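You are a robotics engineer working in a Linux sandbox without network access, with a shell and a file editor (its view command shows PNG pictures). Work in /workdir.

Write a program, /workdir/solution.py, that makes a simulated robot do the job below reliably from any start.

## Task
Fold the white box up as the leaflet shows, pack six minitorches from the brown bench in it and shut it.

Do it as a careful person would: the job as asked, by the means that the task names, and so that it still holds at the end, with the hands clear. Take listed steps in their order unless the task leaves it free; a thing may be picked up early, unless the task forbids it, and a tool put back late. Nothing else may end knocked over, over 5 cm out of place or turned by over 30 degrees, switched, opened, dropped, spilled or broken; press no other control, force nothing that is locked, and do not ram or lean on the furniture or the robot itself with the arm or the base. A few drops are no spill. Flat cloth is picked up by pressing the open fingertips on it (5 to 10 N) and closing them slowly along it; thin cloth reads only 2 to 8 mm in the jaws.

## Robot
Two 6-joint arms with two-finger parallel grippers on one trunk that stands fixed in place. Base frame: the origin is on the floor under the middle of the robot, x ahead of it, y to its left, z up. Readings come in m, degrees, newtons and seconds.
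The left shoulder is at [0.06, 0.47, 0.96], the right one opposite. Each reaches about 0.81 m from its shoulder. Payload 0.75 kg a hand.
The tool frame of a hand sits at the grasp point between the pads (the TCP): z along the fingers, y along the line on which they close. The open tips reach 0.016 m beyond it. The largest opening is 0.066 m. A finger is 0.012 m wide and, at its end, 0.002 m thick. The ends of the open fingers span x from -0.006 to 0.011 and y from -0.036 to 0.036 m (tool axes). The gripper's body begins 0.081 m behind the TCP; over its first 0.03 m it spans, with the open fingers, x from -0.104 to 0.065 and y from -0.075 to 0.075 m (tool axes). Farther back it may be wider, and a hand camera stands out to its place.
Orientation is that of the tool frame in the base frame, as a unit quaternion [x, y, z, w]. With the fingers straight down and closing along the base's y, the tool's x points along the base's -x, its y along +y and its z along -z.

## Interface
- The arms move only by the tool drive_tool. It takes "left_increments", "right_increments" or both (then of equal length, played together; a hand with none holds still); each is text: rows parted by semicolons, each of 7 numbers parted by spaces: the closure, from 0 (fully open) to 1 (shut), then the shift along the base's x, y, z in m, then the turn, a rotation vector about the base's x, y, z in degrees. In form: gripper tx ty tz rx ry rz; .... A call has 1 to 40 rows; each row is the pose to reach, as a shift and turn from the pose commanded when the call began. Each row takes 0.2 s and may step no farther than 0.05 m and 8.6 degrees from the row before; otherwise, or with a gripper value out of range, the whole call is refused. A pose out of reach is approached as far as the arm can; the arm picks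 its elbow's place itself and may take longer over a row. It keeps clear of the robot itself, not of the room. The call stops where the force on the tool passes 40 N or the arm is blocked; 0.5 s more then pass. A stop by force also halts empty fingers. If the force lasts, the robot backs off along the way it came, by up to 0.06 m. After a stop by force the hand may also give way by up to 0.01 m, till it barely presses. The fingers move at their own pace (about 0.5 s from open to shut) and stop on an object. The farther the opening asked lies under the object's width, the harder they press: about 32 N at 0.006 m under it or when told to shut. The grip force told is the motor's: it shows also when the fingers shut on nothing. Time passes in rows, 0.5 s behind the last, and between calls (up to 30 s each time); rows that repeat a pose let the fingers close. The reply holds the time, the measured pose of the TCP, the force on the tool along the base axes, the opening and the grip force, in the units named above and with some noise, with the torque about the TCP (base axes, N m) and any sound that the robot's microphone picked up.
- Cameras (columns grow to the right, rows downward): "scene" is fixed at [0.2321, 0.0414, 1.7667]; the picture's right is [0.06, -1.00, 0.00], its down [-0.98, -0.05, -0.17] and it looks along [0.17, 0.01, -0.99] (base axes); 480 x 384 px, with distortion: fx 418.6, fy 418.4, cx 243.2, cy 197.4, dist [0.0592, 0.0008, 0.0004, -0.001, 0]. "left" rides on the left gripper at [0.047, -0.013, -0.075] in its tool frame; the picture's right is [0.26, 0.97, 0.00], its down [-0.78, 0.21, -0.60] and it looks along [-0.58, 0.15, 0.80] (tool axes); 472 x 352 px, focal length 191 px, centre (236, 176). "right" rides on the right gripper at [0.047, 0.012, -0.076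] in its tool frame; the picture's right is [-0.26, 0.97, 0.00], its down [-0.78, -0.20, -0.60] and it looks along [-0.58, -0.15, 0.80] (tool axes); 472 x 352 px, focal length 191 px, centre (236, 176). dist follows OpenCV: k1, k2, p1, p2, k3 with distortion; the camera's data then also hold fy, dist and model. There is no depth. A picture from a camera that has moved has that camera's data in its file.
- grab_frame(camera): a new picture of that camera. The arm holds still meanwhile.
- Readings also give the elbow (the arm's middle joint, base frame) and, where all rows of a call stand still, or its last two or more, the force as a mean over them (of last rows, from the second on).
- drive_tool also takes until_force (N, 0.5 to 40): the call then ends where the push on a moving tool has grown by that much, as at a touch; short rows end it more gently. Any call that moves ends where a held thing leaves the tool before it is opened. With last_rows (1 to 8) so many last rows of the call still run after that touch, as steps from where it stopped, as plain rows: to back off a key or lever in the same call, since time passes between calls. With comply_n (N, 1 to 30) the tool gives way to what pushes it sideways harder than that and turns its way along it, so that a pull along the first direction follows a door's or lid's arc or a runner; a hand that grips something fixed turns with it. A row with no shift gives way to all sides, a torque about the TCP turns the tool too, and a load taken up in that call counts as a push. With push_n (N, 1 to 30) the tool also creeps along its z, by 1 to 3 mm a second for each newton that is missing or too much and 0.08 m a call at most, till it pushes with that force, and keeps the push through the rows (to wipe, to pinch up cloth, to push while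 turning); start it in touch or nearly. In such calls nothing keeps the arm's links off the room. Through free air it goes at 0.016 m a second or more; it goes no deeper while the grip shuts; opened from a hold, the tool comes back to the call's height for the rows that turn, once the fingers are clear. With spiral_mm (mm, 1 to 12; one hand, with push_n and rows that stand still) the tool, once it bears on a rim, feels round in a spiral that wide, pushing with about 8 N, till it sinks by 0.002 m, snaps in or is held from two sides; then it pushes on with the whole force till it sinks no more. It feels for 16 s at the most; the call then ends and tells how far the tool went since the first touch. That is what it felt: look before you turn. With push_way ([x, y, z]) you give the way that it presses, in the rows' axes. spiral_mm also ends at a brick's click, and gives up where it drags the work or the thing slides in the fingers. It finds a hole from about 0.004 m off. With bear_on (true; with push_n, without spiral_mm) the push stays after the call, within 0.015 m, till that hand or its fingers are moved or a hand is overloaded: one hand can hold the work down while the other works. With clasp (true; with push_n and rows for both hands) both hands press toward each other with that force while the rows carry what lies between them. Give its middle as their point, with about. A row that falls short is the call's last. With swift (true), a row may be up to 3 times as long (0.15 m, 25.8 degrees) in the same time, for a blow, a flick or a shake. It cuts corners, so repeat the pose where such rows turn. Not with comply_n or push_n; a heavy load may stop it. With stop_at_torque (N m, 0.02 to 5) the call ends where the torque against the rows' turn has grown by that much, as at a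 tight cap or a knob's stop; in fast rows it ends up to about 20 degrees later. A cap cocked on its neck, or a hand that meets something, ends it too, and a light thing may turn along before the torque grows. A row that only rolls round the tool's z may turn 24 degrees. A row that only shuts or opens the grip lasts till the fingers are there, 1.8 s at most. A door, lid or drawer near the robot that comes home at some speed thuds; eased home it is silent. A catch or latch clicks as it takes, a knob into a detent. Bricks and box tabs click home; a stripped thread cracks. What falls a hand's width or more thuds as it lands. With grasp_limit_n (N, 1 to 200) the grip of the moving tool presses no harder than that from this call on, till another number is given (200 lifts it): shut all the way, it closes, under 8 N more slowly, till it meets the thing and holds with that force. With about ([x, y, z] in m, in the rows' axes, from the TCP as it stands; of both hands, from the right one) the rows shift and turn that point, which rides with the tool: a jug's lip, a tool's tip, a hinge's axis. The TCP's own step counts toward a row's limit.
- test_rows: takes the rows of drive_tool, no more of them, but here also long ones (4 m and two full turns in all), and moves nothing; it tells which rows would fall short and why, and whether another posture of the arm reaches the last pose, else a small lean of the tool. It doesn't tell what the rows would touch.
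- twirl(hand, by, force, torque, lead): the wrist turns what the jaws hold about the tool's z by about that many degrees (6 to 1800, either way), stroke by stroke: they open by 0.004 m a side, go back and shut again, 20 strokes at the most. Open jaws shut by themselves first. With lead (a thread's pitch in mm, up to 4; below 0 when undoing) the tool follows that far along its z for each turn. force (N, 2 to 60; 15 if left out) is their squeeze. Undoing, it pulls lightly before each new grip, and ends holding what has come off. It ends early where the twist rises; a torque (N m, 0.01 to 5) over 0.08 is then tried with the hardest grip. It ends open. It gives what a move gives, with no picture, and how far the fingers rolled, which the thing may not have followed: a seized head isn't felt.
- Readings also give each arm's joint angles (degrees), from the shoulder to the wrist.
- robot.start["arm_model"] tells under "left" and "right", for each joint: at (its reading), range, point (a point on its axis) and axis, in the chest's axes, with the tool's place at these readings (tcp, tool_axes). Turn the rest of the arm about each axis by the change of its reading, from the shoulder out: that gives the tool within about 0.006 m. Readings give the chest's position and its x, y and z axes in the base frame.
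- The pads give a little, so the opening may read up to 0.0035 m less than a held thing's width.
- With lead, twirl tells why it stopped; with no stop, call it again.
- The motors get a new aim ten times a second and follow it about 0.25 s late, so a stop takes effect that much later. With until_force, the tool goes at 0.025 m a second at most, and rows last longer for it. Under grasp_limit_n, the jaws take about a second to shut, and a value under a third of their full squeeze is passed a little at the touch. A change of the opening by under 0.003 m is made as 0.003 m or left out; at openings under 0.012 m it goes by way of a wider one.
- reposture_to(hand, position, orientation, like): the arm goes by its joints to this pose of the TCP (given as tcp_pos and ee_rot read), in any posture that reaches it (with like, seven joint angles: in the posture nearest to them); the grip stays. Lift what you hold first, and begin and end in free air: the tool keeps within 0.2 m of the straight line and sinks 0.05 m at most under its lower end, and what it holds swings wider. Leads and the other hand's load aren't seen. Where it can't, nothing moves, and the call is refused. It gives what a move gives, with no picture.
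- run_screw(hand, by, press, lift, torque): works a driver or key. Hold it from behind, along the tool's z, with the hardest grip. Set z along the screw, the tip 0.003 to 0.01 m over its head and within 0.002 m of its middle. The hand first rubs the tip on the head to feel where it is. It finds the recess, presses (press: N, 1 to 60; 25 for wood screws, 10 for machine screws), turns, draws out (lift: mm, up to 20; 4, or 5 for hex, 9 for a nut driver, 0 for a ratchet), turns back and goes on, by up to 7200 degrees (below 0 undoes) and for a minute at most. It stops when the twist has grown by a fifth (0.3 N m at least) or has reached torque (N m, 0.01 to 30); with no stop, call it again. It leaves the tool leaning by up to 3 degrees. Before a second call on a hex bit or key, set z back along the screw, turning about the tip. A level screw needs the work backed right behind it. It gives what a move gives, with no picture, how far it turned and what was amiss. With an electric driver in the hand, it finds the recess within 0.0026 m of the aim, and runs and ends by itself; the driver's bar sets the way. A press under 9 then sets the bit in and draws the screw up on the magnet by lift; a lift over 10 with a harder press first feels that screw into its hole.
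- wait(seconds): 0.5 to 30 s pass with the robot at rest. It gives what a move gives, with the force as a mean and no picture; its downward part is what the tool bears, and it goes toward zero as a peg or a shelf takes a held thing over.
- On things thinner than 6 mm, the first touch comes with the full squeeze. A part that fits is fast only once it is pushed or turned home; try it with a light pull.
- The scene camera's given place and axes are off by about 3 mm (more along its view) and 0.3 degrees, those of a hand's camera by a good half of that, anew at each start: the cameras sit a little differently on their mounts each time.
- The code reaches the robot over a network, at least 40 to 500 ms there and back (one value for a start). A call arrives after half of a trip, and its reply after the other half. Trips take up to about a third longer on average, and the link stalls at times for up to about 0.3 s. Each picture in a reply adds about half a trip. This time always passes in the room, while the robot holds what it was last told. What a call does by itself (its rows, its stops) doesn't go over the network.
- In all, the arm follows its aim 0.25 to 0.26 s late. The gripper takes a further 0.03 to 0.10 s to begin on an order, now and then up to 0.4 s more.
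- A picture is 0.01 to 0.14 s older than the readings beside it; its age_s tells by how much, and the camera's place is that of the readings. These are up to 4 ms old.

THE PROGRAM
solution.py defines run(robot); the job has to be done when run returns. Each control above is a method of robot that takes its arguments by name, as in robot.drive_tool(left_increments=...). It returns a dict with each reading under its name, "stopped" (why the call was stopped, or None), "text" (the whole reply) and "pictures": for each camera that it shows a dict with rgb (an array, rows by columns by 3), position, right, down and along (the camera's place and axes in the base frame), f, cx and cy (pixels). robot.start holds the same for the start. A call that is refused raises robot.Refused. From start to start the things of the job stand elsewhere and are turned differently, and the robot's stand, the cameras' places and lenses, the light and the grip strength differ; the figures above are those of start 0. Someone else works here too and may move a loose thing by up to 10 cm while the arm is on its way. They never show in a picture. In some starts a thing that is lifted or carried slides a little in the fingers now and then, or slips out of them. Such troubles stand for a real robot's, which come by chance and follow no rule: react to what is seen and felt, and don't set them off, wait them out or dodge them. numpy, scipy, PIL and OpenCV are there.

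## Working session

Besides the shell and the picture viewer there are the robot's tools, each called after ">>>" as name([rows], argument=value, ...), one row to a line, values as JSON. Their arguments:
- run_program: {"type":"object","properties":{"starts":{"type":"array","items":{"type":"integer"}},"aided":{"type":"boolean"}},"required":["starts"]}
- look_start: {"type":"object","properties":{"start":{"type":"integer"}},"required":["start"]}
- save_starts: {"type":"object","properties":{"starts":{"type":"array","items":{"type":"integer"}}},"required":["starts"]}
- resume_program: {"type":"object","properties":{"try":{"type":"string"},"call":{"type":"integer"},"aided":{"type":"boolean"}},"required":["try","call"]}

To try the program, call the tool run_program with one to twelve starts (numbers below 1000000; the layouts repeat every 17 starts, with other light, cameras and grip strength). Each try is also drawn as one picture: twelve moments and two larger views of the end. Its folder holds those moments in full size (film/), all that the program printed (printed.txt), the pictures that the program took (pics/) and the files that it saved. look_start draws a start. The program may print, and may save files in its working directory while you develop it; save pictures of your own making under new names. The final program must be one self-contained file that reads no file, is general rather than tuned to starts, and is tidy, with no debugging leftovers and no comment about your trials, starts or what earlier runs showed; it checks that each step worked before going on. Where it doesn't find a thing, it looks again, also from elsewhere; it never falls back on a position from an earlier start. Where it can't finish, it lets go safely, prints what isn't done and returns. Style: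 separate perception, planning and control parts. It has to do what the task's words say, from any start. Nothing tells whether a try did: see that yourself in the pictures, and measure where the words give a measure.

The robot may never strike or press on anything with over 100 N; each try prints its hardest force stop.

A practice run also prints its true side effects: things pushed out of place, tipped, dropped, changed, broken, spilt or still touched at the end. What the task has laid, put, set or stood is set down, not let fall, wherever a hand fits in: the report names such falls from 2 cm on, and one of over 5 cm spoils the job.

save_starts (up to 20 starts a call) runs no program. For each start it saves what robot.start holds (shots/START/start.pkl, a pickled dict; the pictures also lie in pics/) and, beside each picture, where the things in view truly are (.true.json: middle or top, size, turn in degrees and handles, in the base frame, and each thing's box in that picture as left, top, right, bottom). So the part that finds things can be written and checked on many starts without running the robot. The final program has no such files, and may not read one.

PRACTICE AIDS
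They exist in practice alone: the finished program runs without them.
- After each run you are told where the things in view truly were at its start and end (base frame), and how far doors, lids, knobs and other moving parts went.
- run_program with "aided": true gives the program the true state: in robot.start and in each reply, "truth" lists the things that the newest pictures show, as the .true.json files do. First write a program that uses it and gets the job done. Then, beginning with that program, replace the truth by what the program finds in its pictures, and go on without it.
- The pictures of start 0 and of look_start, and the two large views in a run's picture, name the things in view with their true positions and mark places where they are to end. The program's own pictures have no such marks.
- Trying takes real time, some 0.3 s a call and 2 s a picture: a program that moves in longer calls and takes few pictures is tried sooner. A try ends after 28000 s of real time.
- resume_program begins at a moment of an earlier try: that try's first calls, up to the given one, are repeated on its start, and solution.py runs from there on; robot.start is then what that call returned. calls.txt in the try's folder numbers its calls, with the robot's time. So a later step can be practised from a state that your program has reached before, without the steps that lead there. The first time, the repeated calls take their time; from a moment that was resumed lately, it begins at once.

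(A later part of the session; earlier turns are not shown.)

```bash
                continue
            box = self.box()
            rig.go("left", lever.at(box, 0, lever.span(rest) - 13, 12), lever.at(box, 0, 8, 9, inset=2),
                   lever.at(box, 0, 3, 5, inset=1.5, gap=0, dwell=3), grasp_limit_n=200)
            self.tell("closed")  #dev
            if 1.2 * MM < rig.arms["left"].gap < 7 * MM:
                rig.go("left", lever.at(box, 34, 3, 4, 0.5, 2, gap=0, dwell=20))
                self.tell("overbent")  #dev
                belief.expect({name: 67}, 4)
                return lever
            self.leave_side(lever)
        raise Trouble("the %s does not come up" % name)

    def leave_side(self, lever):
        box = self.box()
        opening = [lever.at(box, 0, gap, 0, height, inset)
                   for gap, height, inset in ((12, 3, 2), (34, 6, 2), (40, 25, 4), (40, 80, 4))]
        self.rig.go("left", lever.holding(box, 0.5), *opening)
        self.belief.loosen_box(3 * MM)

    def fold_sides(self):
        """The first wall is folded where the box lies; by it the box is taken to where the next one is within reach."""
        def place(flat):
            return pose([0.02 * (flat == ["near side"]), 0, 0]) @ EAR_PLACE

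        for _ in self.flat_sides():
            flat = self.flat_sides()
            if len(flat) == 1:
                self.bring_box(place(flat))
            lever = self.crease(self.plan_lever(flat).name)
            start, goal = self.box(), place(self.flat_sides())
            self.rig.go("left", lever.holding(start, 0.5), lever.holding(start, 3), lever.holding(goal, 3, step=15),
                        lever.holding(goal, 0.5, dwell=1))
            self.belief.place_box(goal, 5 * MM)
            self.leave_side(lever)
            self.survey()

    # ---- ears

    def hold_down(self, spot, R):
        """Stations that press shut fingers on the card."""
        drop = -((np.vstack([finger_corners(0, sign) for sign in (1, -1)]) - TIP) @ R.T)[:, 2].min() / MM
        descent = ((100, 66, 0, 30), (25, 0, 0, 15), (10, 0, 0, 8), (0, 0, 0, 5), (0, 0, 12, 5))
        return [station(self.box(), (*spot, TOP + drop + height), R, gap=gap, push=DOWN * press, step=step)
                for height, gap, press, step in descent]

    def ear_way(self, name, flip):
        """Three lists of stations: to take an ear by its top, to turn it in past square and to leave it."""
        box, (sx, sy) = self.box(), np.sign(PANELS[name].outline[0])
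        height, along, most, rest = self.EARS[name.split()[1]]
        now, out = int(max(self.belief.angle(name), 0)), sx * box[:3, 0]

        def at(degrees, **how):
            frame = unfold({PANELS[name].parent: 90, name: degrees}, box)[name]
            return pinching(frame, (sx * height, sy * along), (-sx, 0), flip, **how)

        take = [shifted(at(now), 12 * out + 70 * UP, 56), shifted(at(now), 12 * out), at(now, gap=14),
                at(now, gap=0, dwell=3)]
        bend = [*map(at, range(now + 20, most, 20)), at(most, dwell=12)]
        leave = [*map(at, range(most - 20, rest + 10, -20)), at(rest + 4), shifted(at(rest + 2), 2 * out, 26),
                 shifted(at(rest + 2), 6 * out + 60 * UP)]
        return take, bend, leave

    def fold_ear(self, name):
        """The right hand holds the box down by its inner wall, which still lies flat; the left one bends the ear."""
        rig, belief = self.rig, self.belief
        self.bring_box(EAR_PLACE)
        flip = self.best_flip("left", lambda flip: sum(self.ear_way(name, flip), []))
        swept = body_points([body for s in self.ear_way(name, flip)[1] for body in hand_bodies(s.T, 0)])
        spot = (65 if name.startswith("near") else -60, -172)
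        options = [hand_axes(0, *option) for option in combinations((-12, 0, 12), (28, 35), FLIPS)]
        R = choose(belief, "right", options, lambda R: self.hold_down(spot, R)[-1:], swept)
        self.fly("right", self.hold_down(spot, R)[0])
        belief.observe(rig.picture("right"))
        take = self.approach("left", lambda: self.ear_way(name, flip)[0])
        rig.go("right", *self.hold_down(spot, R))
        self.tell("held")  #dev
        self.grasp("left", take, name, limit=20)
        _, bend, leave = self.ear_way(name, flip)
        belief.suspect(*[{name: degrees} for degrees in (0, 30, 55, 80)])
        rig.go("left", *bend)
        self.tell("bent")  #dev
        self.check_grip("left", name)
        rig.go("left", *leave)
        belief.expect({name: self.EARS[name.split()[1]][-1]}, 4)
        self.release("right", None, 60)

    # ---- front wall

    def is_rolled(self):
        """Whether the front wall stays upright, with its tabs heard to click or else pressed home twice."""
        return self.belief.angle("front") > 80 and (self.rig.clicks > 0 or self.rolls > 1)

    def hold_for_front(self, place):
        """The left hand takes the far wall of the box at a place; gives that grip, and the right hand's way of work."""
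        self.bring_box(place)
        grip = self.take_side(["far side"], [35], ROLL_PLACE)
        rollers = [Roller(*option) for option in combinations((-10, 5, 20), (-8, -16, -24), FLIPS)]
        walls = rim_points(unfold({"near side": 90, "far side": 90, **self.ROLLED}, ROLL_PLACE))
        points = np.vstack([walls, body_points(hand_bodies(grip(ROLL_PLACE).T, 0))])
        return grip, choose(self.belief, "right", rollers, lambda roller: roller.extremes(self.box(), ROLL_PLACE),
                            points, lambda roller: abs(roller.tilt) / 60)

    def raise_front(self):
        """Tip the box to get a finger under the inner wall, take it along to its next place and crease the front."""
        rig, (grip, roller) = self.rig, self.hold_for_front(EAR_PLACE)
        start, goal = self.box(), ROLL_PLACE
        self.fly("right", roller.under(start, 0, 0, 22, (0, -25, 50)))
        rig.move(left=[grip(tipped(start, 22), step=12)], right=[roller.under(start, 0, 0, 22, (0, -25, -5))])
        self.tell("lifted")  #dev
        self.check_grip("left", "far side")
        self.belief.suspect(*[{"front": front} for front in (40, 20, 0)])
        rig.go("right", roller.under(start, 0, 0, 22, (0, 0, -5), step=8),
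               roller.under(start, 7, 6, 22, force=1, step=8))
        stages = ((start, 16, 10, 15), (start, 26, 13, 8), (start, 36, 15, 1), (goal, 36, 15, 1))
        rig.duet([grip(tipped(box, tip), step=12, push=-1.5 * box[:3, 1]) for box, _, _, tip in stages],
                 [roller.under(box, front, curl, tip, force=2, step=12) for box, front, curl, tip in stages])
        rig.go("left", grip(goal, push=[0, -2, 0]), grip(goal, push=[0, -2, -14]))
        self.belief.place_box(goal, 0.01)
        self.tell("raised")  #dev
        self.check_grip("left", "far side")
        rig.go("right", *[roller.over(goal, *at) for at in roller.SWEEP[:3]],
               roller.over(goal, *roller.SWEEP[2], dwell=8))
        self.tell("creased")  #dev
        rig.go("right", roller.over(goal, *roller.SWEEP[0]), roller.under(goal, 28, 10),
               roller.under(goal, 28, 10, shift=(0, -40, 25)))
        self.release("left")
        self.belief.follow(self.view_from(*BEFORE_BOX))

    def roll_front(self):
        """Swing the front wall up and the inner wall over the ears; one that is curled already is met higher up."""
        if self.is_rolled():
            return
        rig, (grip, roller) = self.rig, self.hold_for_front(ROLL_PLACE)
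        box, below = self.box(), min(self.belief.angle("front") - 10, 36)
        rig.go("left", grip(box, push=[0, -2, -14]))
        if self.is_curled:
            way = [roller.over(box, front, 80, 105 - front, 42, 2) for front in (40, 52, 65, 78, 91)]
            way.insert(0, drawn_back(way[0], 40, 42))
        else:
            way = [roller.under(box, below, 8, shift=(0, -40, 15)), roller.under(box, below, 8, step=12),
                   roller.under(box, 38, 15, force=2, step=12), *[roller.over(box, *at) for at in roller.SWEEP]]
        self.fly("right", way[0])
        self.is_curled = True
        self.belief.suspect(self.CURLED, {**self.CURLED, "inner": 8}, self.ROLLED)
        rig.go("right", *way[1:])
        self.tell("swept")  #dev
        self.lower_inner_wall(roller)
        self.pinch_inner_wall(roller)
        self.seat_tabs(roller)

    def lower_inner_wall(self, roller):
        """A bobbing finger lets the ears spring home under the ridge; then the fingers go down astride the wall."""
        rig, box = self.rig, self.box()
        bob = [roller.over(box, 91, curl, 12, 50, force, dwell=1) for curl, force in ((100, 4), (85, 2))]
        for _ in range(4):
            rig.go("right", *bob * 8)
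            self.tell("dithered")  #dev
            rig.go("right", roller.fork(box, 36, 46, -94, 8, 3), roller.fork(box, 24, 43, -93, 6, 4, dwell=3))
            self.tell("astride")  #dev
            if rig.error("right")[2] < 9 * MM:
                rig.go("right", roller.fork(box, 14, 42, -92, 4, 3), roller.fork(box, 6, 42, -91, 4, 2, dwell=2))
                return
        raise Trouble("the inner wall is jammed on an ear")

    def pinch_inner_wall(self, roller):
        """A rocking pinch eases the tabs across the floor."""
        rig, box = self.rig, self.box()
        closing = [roller.fork(box, 6, gap, -88.5, 3, dwell=1) for gap in (32, 22, 14)]
        rig.go("right", *closing, roller.pinch(box, 6, 3, dwell=3), grasp_limit_n=200)
        self.tell("pinched")  #dev
        for _ in range(5):
            if rig.arms["right"].gap < 12.5 * MM:
                break
            rig.go("right", roller.pinch(box, 6, 14, dwell=2), roller.pinch(box, 6, 2, dwell=2))
            self.tell("rocked")  #dev
        self.check_grip("right", "rolled wall", 6, 15)

    def seat_tabs(self, roller):
        """With the box set free, the pinch closes fully; sliding down, it drags the tabs into their slots."""
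        rig, box = self.rig, self.box()
        self.release("left")
        rig.go("right", roller.pinch(box, 6, 0, 12, dwell=1), roller.pinch(box, 6, dwell=2))
        self.tell("home")  #dev
        rig.go("right", roller.pinch(box, 6, dwell=2), roller.pinch(box, 6, 0, 24, dwell=4), grasp_limit_n=12)
        self.tell("slid")  #dev
        rig.go("right", roller.pinch(box, 6, dwell=1), grasp_limit_n=200)
        self.feel_front_wall()
        self.release("right", 30, 70)
        self.tell("let go")  #dev
        self.press_ridge()
        self.tell("pressed")  #dev
        self.rolls += 1
        self.belief.expect(self.SQUARED, 5)
        self.belief.suspect(self.ROLLED, self.CURLED)

    def press_ridge(self):
        rig, box = self.rig, self.box()
        stroke = ((80, 0, SWING, 0), (62, 0, 8, 0), (53, 22, 4, 10), (53, 0, 4, 0), (80, 0, 30, 0))

        def way(option):
            R = hand_axes(0, *option)
            return [station(box, (0, -81, height), R, gap=0, push=DOWN * press, step=step, dwell=dwell)
                    for height, press, step, dwell in stroke]

        stations = way(choose(self.belief, "right", combinations((8, 16, 24, 32), (0,), FLIPS), way,
                              self.obstacles("right"), lambda option: option[0] / 30))
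        rig.go("right", *stations[:2])
        rig.settle("right")
        rig.go("right", *stations[2:])

    # ---- lid, wings and flap

    def take_front(self):
        """Take the rolled wall with the right hand; gives that grip, by the box's pose."""
        self.belief.expect({**self.ROLLED, **self.SQUARED}, 0.01)
        self.bring_box(ROLL_PLACE)
        option = choose(self.belief, "right", combinations((-10, -40), (-10, -20, -30), FLIPS),
                        lambda option: [front_grip(self.box(), *option)], self.obstacles("right"),
                        lambda option: -option[1] / 60 - option[0] / 100)

        def grip(box, **how):
            return front_grip(box, *option, **how)

        def way():
            box = self.box()
            return [drawn_back(grip(box), 75, 34), drawn_back(grip(box), 0, 34, 12), grip(box, gap=0, dwell=3)]

        self.grasp("right", self.approach("right", way), "front wall", 6, 12)
        return grip

    def raise_lid(self):
        """Tip the box to get a finger under the flap, and swing the back wall up by it."""
        rig, front = self.rig, self.take_front()
        box = self.box()

        def way(option):
            at = functools.partial(under_flap, box, *option)
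            return [at(0, along=348, height=130), at(0, along=348, height=12), at(0, height=12, step=10),
                    *map(at, (12, 25, 40, 55, 70, 85)), at(91, 10), at(91, 18, dwell=12),
                    at(85, 10), at(70, 8), at(52, 8)]

        stations = way(choose(self.belief, "left", combinations((0, -12, 12), FLIPS), way, self.obstacles("left"),
                              lambda option: abs(option[0]) / 30))
        self.fly("left", stations[0])
        self.belief.suspect({"back": 38, "lid": 7}, {"back": 0, "lid": 0}, {"back": 20, "lid": 4})
        rig.go("right", front(tipped(box, 14, "front"), push=2 * DOWN, step=10))
        self.tell("tipped")  #dev
        self.check_grip("right", "front wall", 6, 12)
        rig.go("left", *stations[1:3])
        rig.move(left=stations[3:4], right=[front(box, push=2 * DOWN, step=10), front(box, push=8 * DOWN)])
        rig.go("left", *stations[4:-3])
        self.tell("up")  #dev
        rig.go("left", *stations[-3:], drawn_back(stations[-1], 70))
        self.release("right")

    def bend(self, name, grip, options, cost, most):
        """Turn the box so that a wing or the flap is within reach, take that by its edge and overbend it.

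        An option is (the box's turn, the hand's tilt, its flip); grip(box, angles, tilt, flip) is the hand's hold.
        """
        rig, belief, front = self.rig, self.belief, self.take_front()
        rest = belief.angles()

        def place(option):
            return ROLL_PLACE @ pose(R=turn(UP, option[0]))

        def points(option):
            return rim_points(unfold(rest, place(option)), but=("flap",))

        def way(option):
            def at(degrees, **how):
                return grip(place(option), {**rest, name: degrees}, *option[1:], **how)

            now = rest[name]
            return [drawn_back(at(now), 55, 60), drawn_back(at(now), 20),
                    at(now, step=15), at(now, gap=14), at(now, gap=0, dwell=3),
                    *map(at, range(int(now) + 20, most, 20)), at(most, dwell=15),
                    *[at(share * most) for share in (0.85, 0.7, 0.55)]]

        option = choose(belief, "left", options, way, points, cost)
        goal, stations = place(option), way(option)
        rig.go("right", front(self.box()), front(goal, step=15), front(goal, push=8 * DOWN))
        belief.place_box(goal, 4 * MM)
        self.fly("left", stations[0])
        rig.go("left", stations[1])
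        rig.settle("left")
        self.grasp("left", stations[2:5], name)
        belief.suspect(*[{name: share * most} for share in (0.55, 0.36, 0.18, 0)])
        rig.go("left", *stations[5:-3])
        self.tell("bent")  #dev
        self.check_grip("left", name)
        rig.go("left", *stations[-3:])
        self.release("left", 24, 60)
        belief.expect({name: 0.55 * most}, 3)
        for other, sigma in (("back", 3), ("lid", 3), ("flap", 7)):
            belief.expect({other: belief.angle(other)}, sigma)
        rig.go("right", front(goal), front(ROLL_PLACE, step=15))
        belief.place_box(ROLL_PLACE, 4 * MM)
        self.release("right")

    def fold_wing(self, name):
        turns = (3, 7) if name == "far wing" else (-11, -14, -17, -20)
        self.bend(name, functools.partial(wing_grip, name), combinations(turns, (24, 29), FLIPS),
                  lambda option: abs(option[0]) / 10 + abs(option[1] - 29) / 10, 163)

    def fold_flap(self):
        self.bend("flap", flap_grip, combinations((0,), (0, 10, 20), FLIPS), lambda option: option[1] / 40, 125)


class Packing(Skills):
    """Moves the torches: out of the way of the folding, and into the box."""

    def __init__(self, rig):
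        super().__init__(rig)
        self.laid = []  # where torches have been laid, in the box's frame

    def is_inside(self, torch):
        return (np.abs(carry(inverse(self.box()), torch[:3, 3])[:2]) < [0.1, 0.083]).all()

    def is_as_laid(self, torch):
        return any(is_near(torch, self.box() @ spot, 0.011, 14) for spot in self.laid)

    def torches_in(self, view):
        """The torches on this bench that a picture shows, each with whether it shows whole."""
        found = find_torches(view, self.belief.camera(view))
        return [(T, whole) for T, whole in found if np.linalg.norm(T[:2, 3] - [0.4, 0]) < 0.5]

    def loose_torches(self, count):
        """The torches outside the box, from one lookout after another till so many show whole."""
        best = []
        for lookout in TORCH_LOOKOUTS:
            found = [(T, whole) for T, whole in self.torches_in(self.view_from(*lookout)) if not self.is_inside(T)]
            best = max(best, found, key=lambda found: sum(1 + whole for _, whole in found))
            if sum(whole for _, whole in best) >= count:
                break
        return [T for T, _ in best]

    def packed_torches(self):
        view = self.view_from(*OVER_BOX)
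        if not self.belief.follow(view):
            self.survey()
        return [pose([0, 0, CARD]) @ T for T, _ in self.torches_in(view) if self.is_inside(T)]

    def pick(self, side, torch, hold, lean):
        """Look at a torch from near by and grip it; gives where it lay, or None with the hand empty and clear."""
        rig = self.rig
        hover = torch_grip(torch, *hold, lean, HOVER, gap=66)
        self.fly(side, hover)
        near = [(T, whole) for T, whole in self.torches_in(rig.picture(side)) if is_near(T, torch, 0.025, 20)]
        if not near:
            print("! not seen")  #dev
            return None
        best, _ = max(near, key=lambda found: found[1])
        seen = lying(*best[:2, 3], heading(best), torch[2, 3])
        torch = min((seen, seen @ HALF_TURN), key=lambda T: angle_between(T, torch))
        at = functools.partial(torch_grip, torch, *hold, lean)
        rig.go(side, at(24, gap=44))
        rig.settle(side, within=1.5 * MM)
        rig.go(side, at(step=10), at(gap=0, dwell=1), grasp_limit_n=200)
        self.tell("gripped %s %s %s" % (hold, lean, _))  #dev
        if 0.014 < rig.arms[side].gap < 0.034:
            return torch
        rig.go(side, at(gap=44), hover)
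        return None

    def lay(self, side, target, hold, lean):
        """Set the held torch down, open a little and rise."""
        rig, gap = self.rig, self.rig.arms[side].gap / MM + 9
        at = functools.partial(torch_grip, target, *hold, lean)
        rig.settle(side, within=1.5 * MM)
        rig.go(side, at(8, step=15), at(-1, step=4, dwell=1), at(-1, gap=gap, dwell=2))
        self.tell("laid")  #dev
        rig.go(side, at(HOVER + 15, step=15))

    def transfer(self, side, torch, plan):
        """Take up a torch and lay it on its target; after a mishap on the way, it is put back."""
        rig, (hold, lean, target, last_lean), box = self.rig, plan, self.box()
        torch = self.pick(side, torch, hold, lean)
        if torch is None:
            return
        self.laid = [T for T in self.laid if not is_near(box @ T, torch, 0.02, 90)]
        over_wall = self.is_inside(target) != self.is_inside(torch)
        height = 64 if over_wall else 27
        try:
            rig.go(side, torch_grip(torch, *hold, lean, height, step=15),
                   torch_grip(target, *hold, last_lean, height, step=25), unbroken=True)
            self.tell("carried")  #dev
            if rig.arms[side].gap < 0.012:
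                print("A torch has slipped out of the %s hand." % side)
                rig.go(side, drawn_back(Station(rig.tool(side)), 60))
                return
            if over_wall:
                self.sight(side)
                target = self.box() @ inverse(box) @ target
            rig.go(side, torch_grip(target, *hold, last_lean, height))
        except rig.troubles:
            if rig.arms[side].gap > 0.012:
                rig.go(side, torch_grip(torch, *hold, lean, height, step=25))
                self.lay(side, torch, hold, lean)
            raise
        self.lay(side, target, hold, last_lean)
        if self.is_inside(target):
            self.laid.append(inverse(self.box()) @ target)

    def move(self, torch, targets, points):
        """Try to lay a torch on the best of some targets; gives False if neither hand has a way to."""
        for side in HANDS if any(map(self.is_inside, targets)) else HANDS[::-1]:
            plan = plan_transfer(self.belief, side, torch, targets, points)
            if plan:
                self.fly(other_hand(side), PARK[other_hand(side)])
                self.transfer(side, torch, plan)
                return True
        return False

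    def points_without(self, torch, torches):
        """Points on the box and on the other torches."""
        return np.vstack([rim_points(self.belief.frames()), torch_points([T for T in torches if T is not torch])])

    @staticmethod
    def in_the_way(torches):
        """The torches that lie where the box is folded."""
        corners = [carry(T, TORCH.corners).T for T in torches]
        return [T for T, (x, y, _) in zip(torches, corners) if ((x < 0.5) & (y > ROLL_PLACE[1, 3] - 0.126)).any()]

    def has_room(self):
        return not self.in_the_way(self.loose_torches(TORCHES))

    def make_room(self):
        """Lay the torches that are in the way on the nearest free spots."""
        for _ in range(TORCHES + TRIES):
            torches = self.loose_torches(TORCHES)
            if not self.in_the_way(torches):
                return
            torch = self.in_the_way(torches)[0]
            points = self.points_without(torch, torches)
            spots = free_spots(np.arange(0.31, 0.58, 0.02), np.arange(-0.06, -0.21, -0.02), points)
            spots.sort(key=lambda T: apart(T, torch))
            if not self.move(torch, spots[:24:2], points):
                raise Trouble("a torch lies in the way and cannot be put aside")
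        raise Trouble("a torch still lies in the way")

    def next_place(self, others):
        """The hindmost free place in the box, else the one farthest from the other torches there."""
        places = [self.box() @ place for place in PLACES]
        free = [place for place in places if is_free(place, torch_points(others), [0.038, 0.017])]
        return free[0] if free else max(places, key=lambda place: min(apart(T, place) for T in others))

    def pack_one(self, torch, packed, loose):
        """Take a torch into the box or, if no one hand reaches both, to between the hands; False if there is no way."""
        place = self.next_place([T for T in packed if T is not torch])
        points = self.points_without(torch, packed + loose)
        if self.move(torch, [place], points):
            return True
        spots = free_spots((0.37, 0.33, 0.41, 0.3), (-0.02, -0.05, 0.0, -0.08), points)
        relays = (T for T in spots
                  if not is_near(T, torch, 0.02, 20) and plan_transfer(self.belief, "left", T, [place], points))
        return self.move(torch, list(itertools.islice(relays, 8)), points)

    def is_packed(self):
        return len(self.packed_torches()) >= TORCHES

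    def pack(self):
        """Fill the places from the back; a torch that lies askew in the box, or has fallen into it, is laid again."""
        laid_again = 0
        for _ in range(4 * TORCHES):
            self.bring_box(ROLL_PLACE)
            packed = self.packed_torches()
            askew = [T for T in packed if not self.is_as_laid(T) and laid_again < TORCHES]
            loose = self.loose_torches(TORCHES - len(packed)) if len(packed) < TORCHES else []
            print("torches", [tuple(np.round([*carry(inverse(self.box()), T[:3, 3])[:2] * 1000, (np.degrees(heading(inverse(self.box()) @ T)) + 90) % 180 - 90]).astype(int).tolist()) for T in packed + loose])  #dev
            for torch in askew + sorted(loose, key=lambda T: apart(T, self.box() @ PLACES[0])):
                if self.pack_one(torch, packed, loose):
                    laid_again += self.is_inside(torch)
                    break
            else:
                if len(packed) >= TORCHES:
                    return
                raise Trouble("%d torches are packed, and no other is seen within reach" % len(packed))
        raise Trouble("the torches do not all stay in the box")


class Shutting(Skills):
    """The last step of the leaflet."""

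    SHUT = {"back": 88, "lid": 92}
    # How the lid may stand if it is not shut: sprung open, more or less, or caught just short of home.
    OPEN = [{"back": 50, "lid": 45}, {"back": 52, "lid": 58}, {"back": 45, "lid": 25}, {"back": 31, "lid": 2}]
    AJAR = {"back": 86, "lid": 82}

    def slope(self):
        """By how many degrees the lid stands above level."""
        return 180 - self.belief.angle("back") - self.belief.angle("lid")

    def is_shut(self):
        return abs(self.belief.angle("back") - 90) < 8 and self.slope() < 4.5

    def hook_way(self, flip):
        """Stations that hook the right hand over the rolled wall."""
        at = functools.partial(horn, self.box(), flip)
        return [at(-60, 30, 40), at(-15, 8, 40), at(8, 6, 40, step=8), at(8, 0, 20, push=4 * DOWN, step=4, dwell=2)]

    def push_way(self, flip):
        """Stations by which the left hand stands the back wall up and brings the lid half down."""
        box, back, lid = self.box(), self.belief.angle("back"), self.belief.angle("lid")
        behind = functools.partial(behind_lid, box, flip)
        if lid < 20:
            under = on_lid(box, flip, back, lid, 145, 24)
            stages = ((68, 11, 120), (88, 15, 110), (90, 30, 80), (90, 45, 54))
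            way = [shifted(under, [0, 55, 10]), under, *[on_lid(box, flip, *stage, step=12) for stage in stages],
                   behind(16, 44, 42, 66)]
        else:
            way = [behind(60, 34, 42, 0), behind(5, 36, 42, 0, step=8), behind(5, 40, 42, 64)]
        return [shifted(way[0], [0, 15, 40], 0), *way, behind(4, 40, 40, 64, step=4, push=2 * DOWN, dwell=2)]

    def lay_lid_over(self):
        """The right hand keeps the box in place while the left one takes the lid over; gives the right one's flip."""
        rig = self.rig
        left, right = self.best_flip("left", self.push_way), self.best_flip("right", self.hook_way)
        self.fly("left", self.push_way(left)[0])
        rig.go("right", *self.approach("right", lambda: self.hook_way(right)))
        self.tell("horn")  #dev
        self.feel_front_wall()
        hooked, stations = functools.partial(horn, self.box(), right), self.push_way(left)
        self.belief.suspect(*self.OPEN, self.AJAR, self.SHUT)
        rig.go("left", *stations[:-1])
        self.tell("up")  #dev
        rig.go("right", hooked(8, 0, 30), hooked(-45, 5, 30, step=12), hooked(-70, 50, 64))
        rig.go("left", stations[-1])
        self.tell("behind")  #dev
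        return right

    def tuck_flap(self, flip):
        """The right hand takes the lid's edge between two fingertips and bends the flap in behind the inner wall."""
        rig, box = self.rig, self.box()
        along, on_top = box[:3, 1], functools.partial(near_edge, box, flip)
        first = on_top(45, 30, 64, step=15)
        rig.go("right", shifted(first, [0, -45, 35]), first,
               *[on_top(lid, lean, 64, step=8) for lid, lean in ((55, 26), (65, 22), (73, 19))])
        self.tell("low")  #dev
        rig.go("right", round_edge(box, flip, 73, 69, 22, step=5),
               round_edge(box, flip, 74, 90, 22, step=4, push=1.5 * along))
        for beyond in (6, 12, 18):
            there = box @ pose([0, beyond * MM, 0])
            rig.go("right", round_edge(there, flip, 74, 112, 21, step=4, push=3 * along, dwell=2))
            self.tell("pushed")  #dev
            rig.go("right", round_edge(there, flip, 80, 112, 17, step=4, push=3 * along + DOWN, dwell=2))
            self.tell("in")  #dev
            if rig.error("right")[2] < 5.5 * MM:
                break
        else:
            raise Trouble("the flap does not go in")
        rig.go("right", on_top(80, 20, 28, step=4, push=DOWN), on_top(81, 12, 52, step=4, push=DOWN, dwell=1))

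    def press_lid(self, flip):
        """Press the lid down and leave it; the height at which the fingertip comes to rest tells whether it is home."""
        rig, on_top = self.rig, functools.partial(near_edge, self.box(), flip, 90)
        rig.go("right", on_top(12, 52, 14, step=3), on_top(12, 52, 14, push=5 * DOWN, dwell=4))
        self.tell("pressed")  #dev
        if rig.error("right")[2] < 2 * MM:
            self.belief.suspect(self.SHUT, *self.OPEN)
        else:
            self.belief.suspect(self.AJAR, *self.OPEN[::-1])
        if rig.tool("left")[2, 3] < BENCH + 0.15:
            here = Station(rig.aimed("left"))
            rig.go("left", shifted(here, [0, 26, 30]), shifted(here, [0, 106, 90]))
        rig.go("right", on_top(12, 52, 14), on_top(12, 52, 14, 40, step=3), shifted(on_top(30, 66), [0, -70, 60]))
        self.belief.loosen_box(4 * MM)

    def shut(self):
        """Take the lid over, tuck its flap in and press it home; one that is all but shut is only pressed."""
        if self.slope() > 15:
            if self.belief.angle("lid") < 20:
                self.bring_box(ROLL_PLACE)
            flip = self.lay_lid_over()
            self.tuck_flap(flip)
        else:
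            flip = self.best_flip("right", lambda flip: [near_edge(self.box(), flip, 90, 12, 52)])
            self.fly("right", near_edge(self.box(), flip, 75, 12, 52, 14, 20))
        self.press_lid(flip)
        for lookout in (OVER_BOX, BEFORE_BOX):
            self.belief.follow(self.view_from(*lookout))


def steps_of(rig):
    """The steps of the job in their order: what it is, how it is done, and how it shows to be done."""
    folding, packing, shutting = Folding(rig), Packing(rig), Shutting(rig)

    def folded(name, least):
        return lambda: rig.belief.angle(name) > least

    def fold_in(names, act, least):
        return [("fold in the " + name, functools.partial(act, name), folded(name, least)) for name in names]

    make_room = ("make room for the box", packing.make_room, packing.has_room)
    return [make_room,
            ("fold up the side walls", folding.fold_sides, lambda: not folding.flat_sides()),
            *fold_in(("far back ear", "far front ear", "near back ear", "near front ear"), folding.fold_ear, 60),
            make_room,
            ("fold up the front wall", folding.raise_front, folded("front", 27)),
            ("roll the inner wall in", folding.roll_front, folding.is_rolled),
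            ("raise the back wall and the lid", folding.raise_lid, folded("back", 27)),
            *fold_in(("far wing", "near wing"), folding.fold_wing, 78),
            ("fold in the flap", folding.fold_flap, folded("flap", 55)),
            ("pack six torches", packing.pack, packing.is_packed),
            ("shut the box", shutting.shut, shutting.is_shut)]


def run(robot):
    rig = Rig(robot)
    skills, steps = Skills(rig), steps_of(rig)
    try:
        skills.begin()
        while steps:
            skills.carry_out(*steps[0])
            del steps[0]
        print("The box is folded, packed and shut.")
    except rig.troubles as trouble:
        print("Giving up: %s. Not done: %s." % (trouble, "; ".join(what for what, _, _ in steps)))
        skills.back_off()
    for side in HANDS:
        try:
            skills.fly(side, PARK[side])
        except rig.troubles as trouble:
            print("The %s hand is not parked: %s." % (side, trouble))
EOF
cat > /tmp/ed.py <<'EOF'
exec(open('/workdir/exp/sub.py').read())
C='c_plan.py'
sub('e_job.py','''    def release(self, side''','''    def feel_front_wall(self):
        """Where the front wall keeps the right hand off its aim, the box is taken to be as much farther on."""
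        along = self.box()[:3, 1]
        self.belief.shift_box(along * np.clip(self.rig.error("right") @ along, -4 * MM, 4 * MM))

    def release(self, side''')
sub(C,'''    STROKE = 42.0''','''    FLAT = 8  # a wall that rests lower is met on the bench
    STROKE = 42.0''')
sub(C,'5 * (degrees >= 8)','5 * (degrees >= self.FLAT)')
sub(C,'''    def span(self, degrees):''','''    def holding(self, box, height, **pace):
        """The upright wall is between the pads."""
        return self.at(box, 0, 3, 0, height, 1.5, gap=0, **pace)

    def span(self, degrees):''')
sub(C,'''def is_near(A, B''','''def apart(A, B):
    """The level distance of two poses."""
    return np.linalg.norm((A - B)[:2, 3])


def is_near(A, B''')
sub(C,'''return np.linalg.norm((A - B)[:2, 3]) < distance and''','''return apart(A, B) < distance and''')
EOF
python3 /tmp/ed.py; awk 'length>120 && !/#dev$/ {print FILENAME":"FNR": "$0}' src/*.py; sed -i "s/, 'left_grasp_force'//" exp/dry.py; ./mk.sh 0 99; (python3 exp/dry.py 0 2>&1| tail -3 &  python3 exp/dry.py 3 2>&1| tail -3; wait) | grep -v "far\|end" | sort; cat /tmp/hash0
```

```text
src/e_job.py:87:         """Make sure with a hand's camera of where the box is; where that fails even after a survey, the survey counts."""
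src/e_job.py:233:         press, inset = 20 + np.clip(0.8 * (22 - rig.force("left")[2]), -3, 10), lever.INSET - (span - 2 - gap).clip(0, 5)
HASH 0a750ee4ff14f7454d9dd1d508c4bd04
HASH c29e264bba382a0b8d0aefbd9349ea62
HASH 0a750ee4ff14f7454d9dd1d508c4bd04
HASH c29e264bba382a0b8d0aefbd9349ea62
```

```bash
cd /workdir && ls && awk 'length>120 && !/#dev$/ {print FILENAME": "FNR": "$0}' src/*.py && wc -l src/*.py && cat final.sh mk.sh
```

```text
__pycache__
exp
final.py
final.sh
mk.sh
mont.py
out.sh
pics
runs
shots
solution.py
src
src_old1
src_old2
src_old3
src_old4
src_old5
start0
v
src/e_job.py: 87:         """Make sure with a hand's camera of where the box is; where that fails even after a survey, the survey counts."""
src/e_job.py: 233:         press, inset = 20 + np.clip(0.8 * (22 - rig.force("left")[2]), -3, 10), lever.INSET - (span - 2 - gap).clip(0, 5)
   361 src/a_geom.py
   489 src/b_see.py
   372 src/c_plan.py
   221 src/d_ctl.py
   879 src/e_job.py
  2322 total
#!/bin/sh
# final.sh : the finished program, without the harness
cd /workdir; cat src/[a-f]_*.py | grep -v '#dev$' > solution.py; python3 -m py_compile solution.py; cp solution.py final.py; wc -l solution.py
#!/bin/sh
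# mk.sh first last [run-prefix]  (steps first..last-1; from that run's mark) ; or mk.sh eN run mark
cd /workdir; cat src/[a-f]_*.py exp/dev.py > solution.py
case $1 in e*) cat exp/$1.py >> solution.py; R=$2; M=$3;; *) echo "def main(robot): steps(robot,$1,$2)" >> solution.py; R=$3; M=$1;; esac
if [ -n "$R" ]; then f=$(ls runs/$R*/mark_$M.pkl); echo "STATE='$(base64 -w0 $f)'" >> solution.py; grep "MARK $M " $(dirname $f)/trace.txt; echo $f; else echo "STATE=None" >> solution.py; fi
python3 -m py_compile solution.py
```

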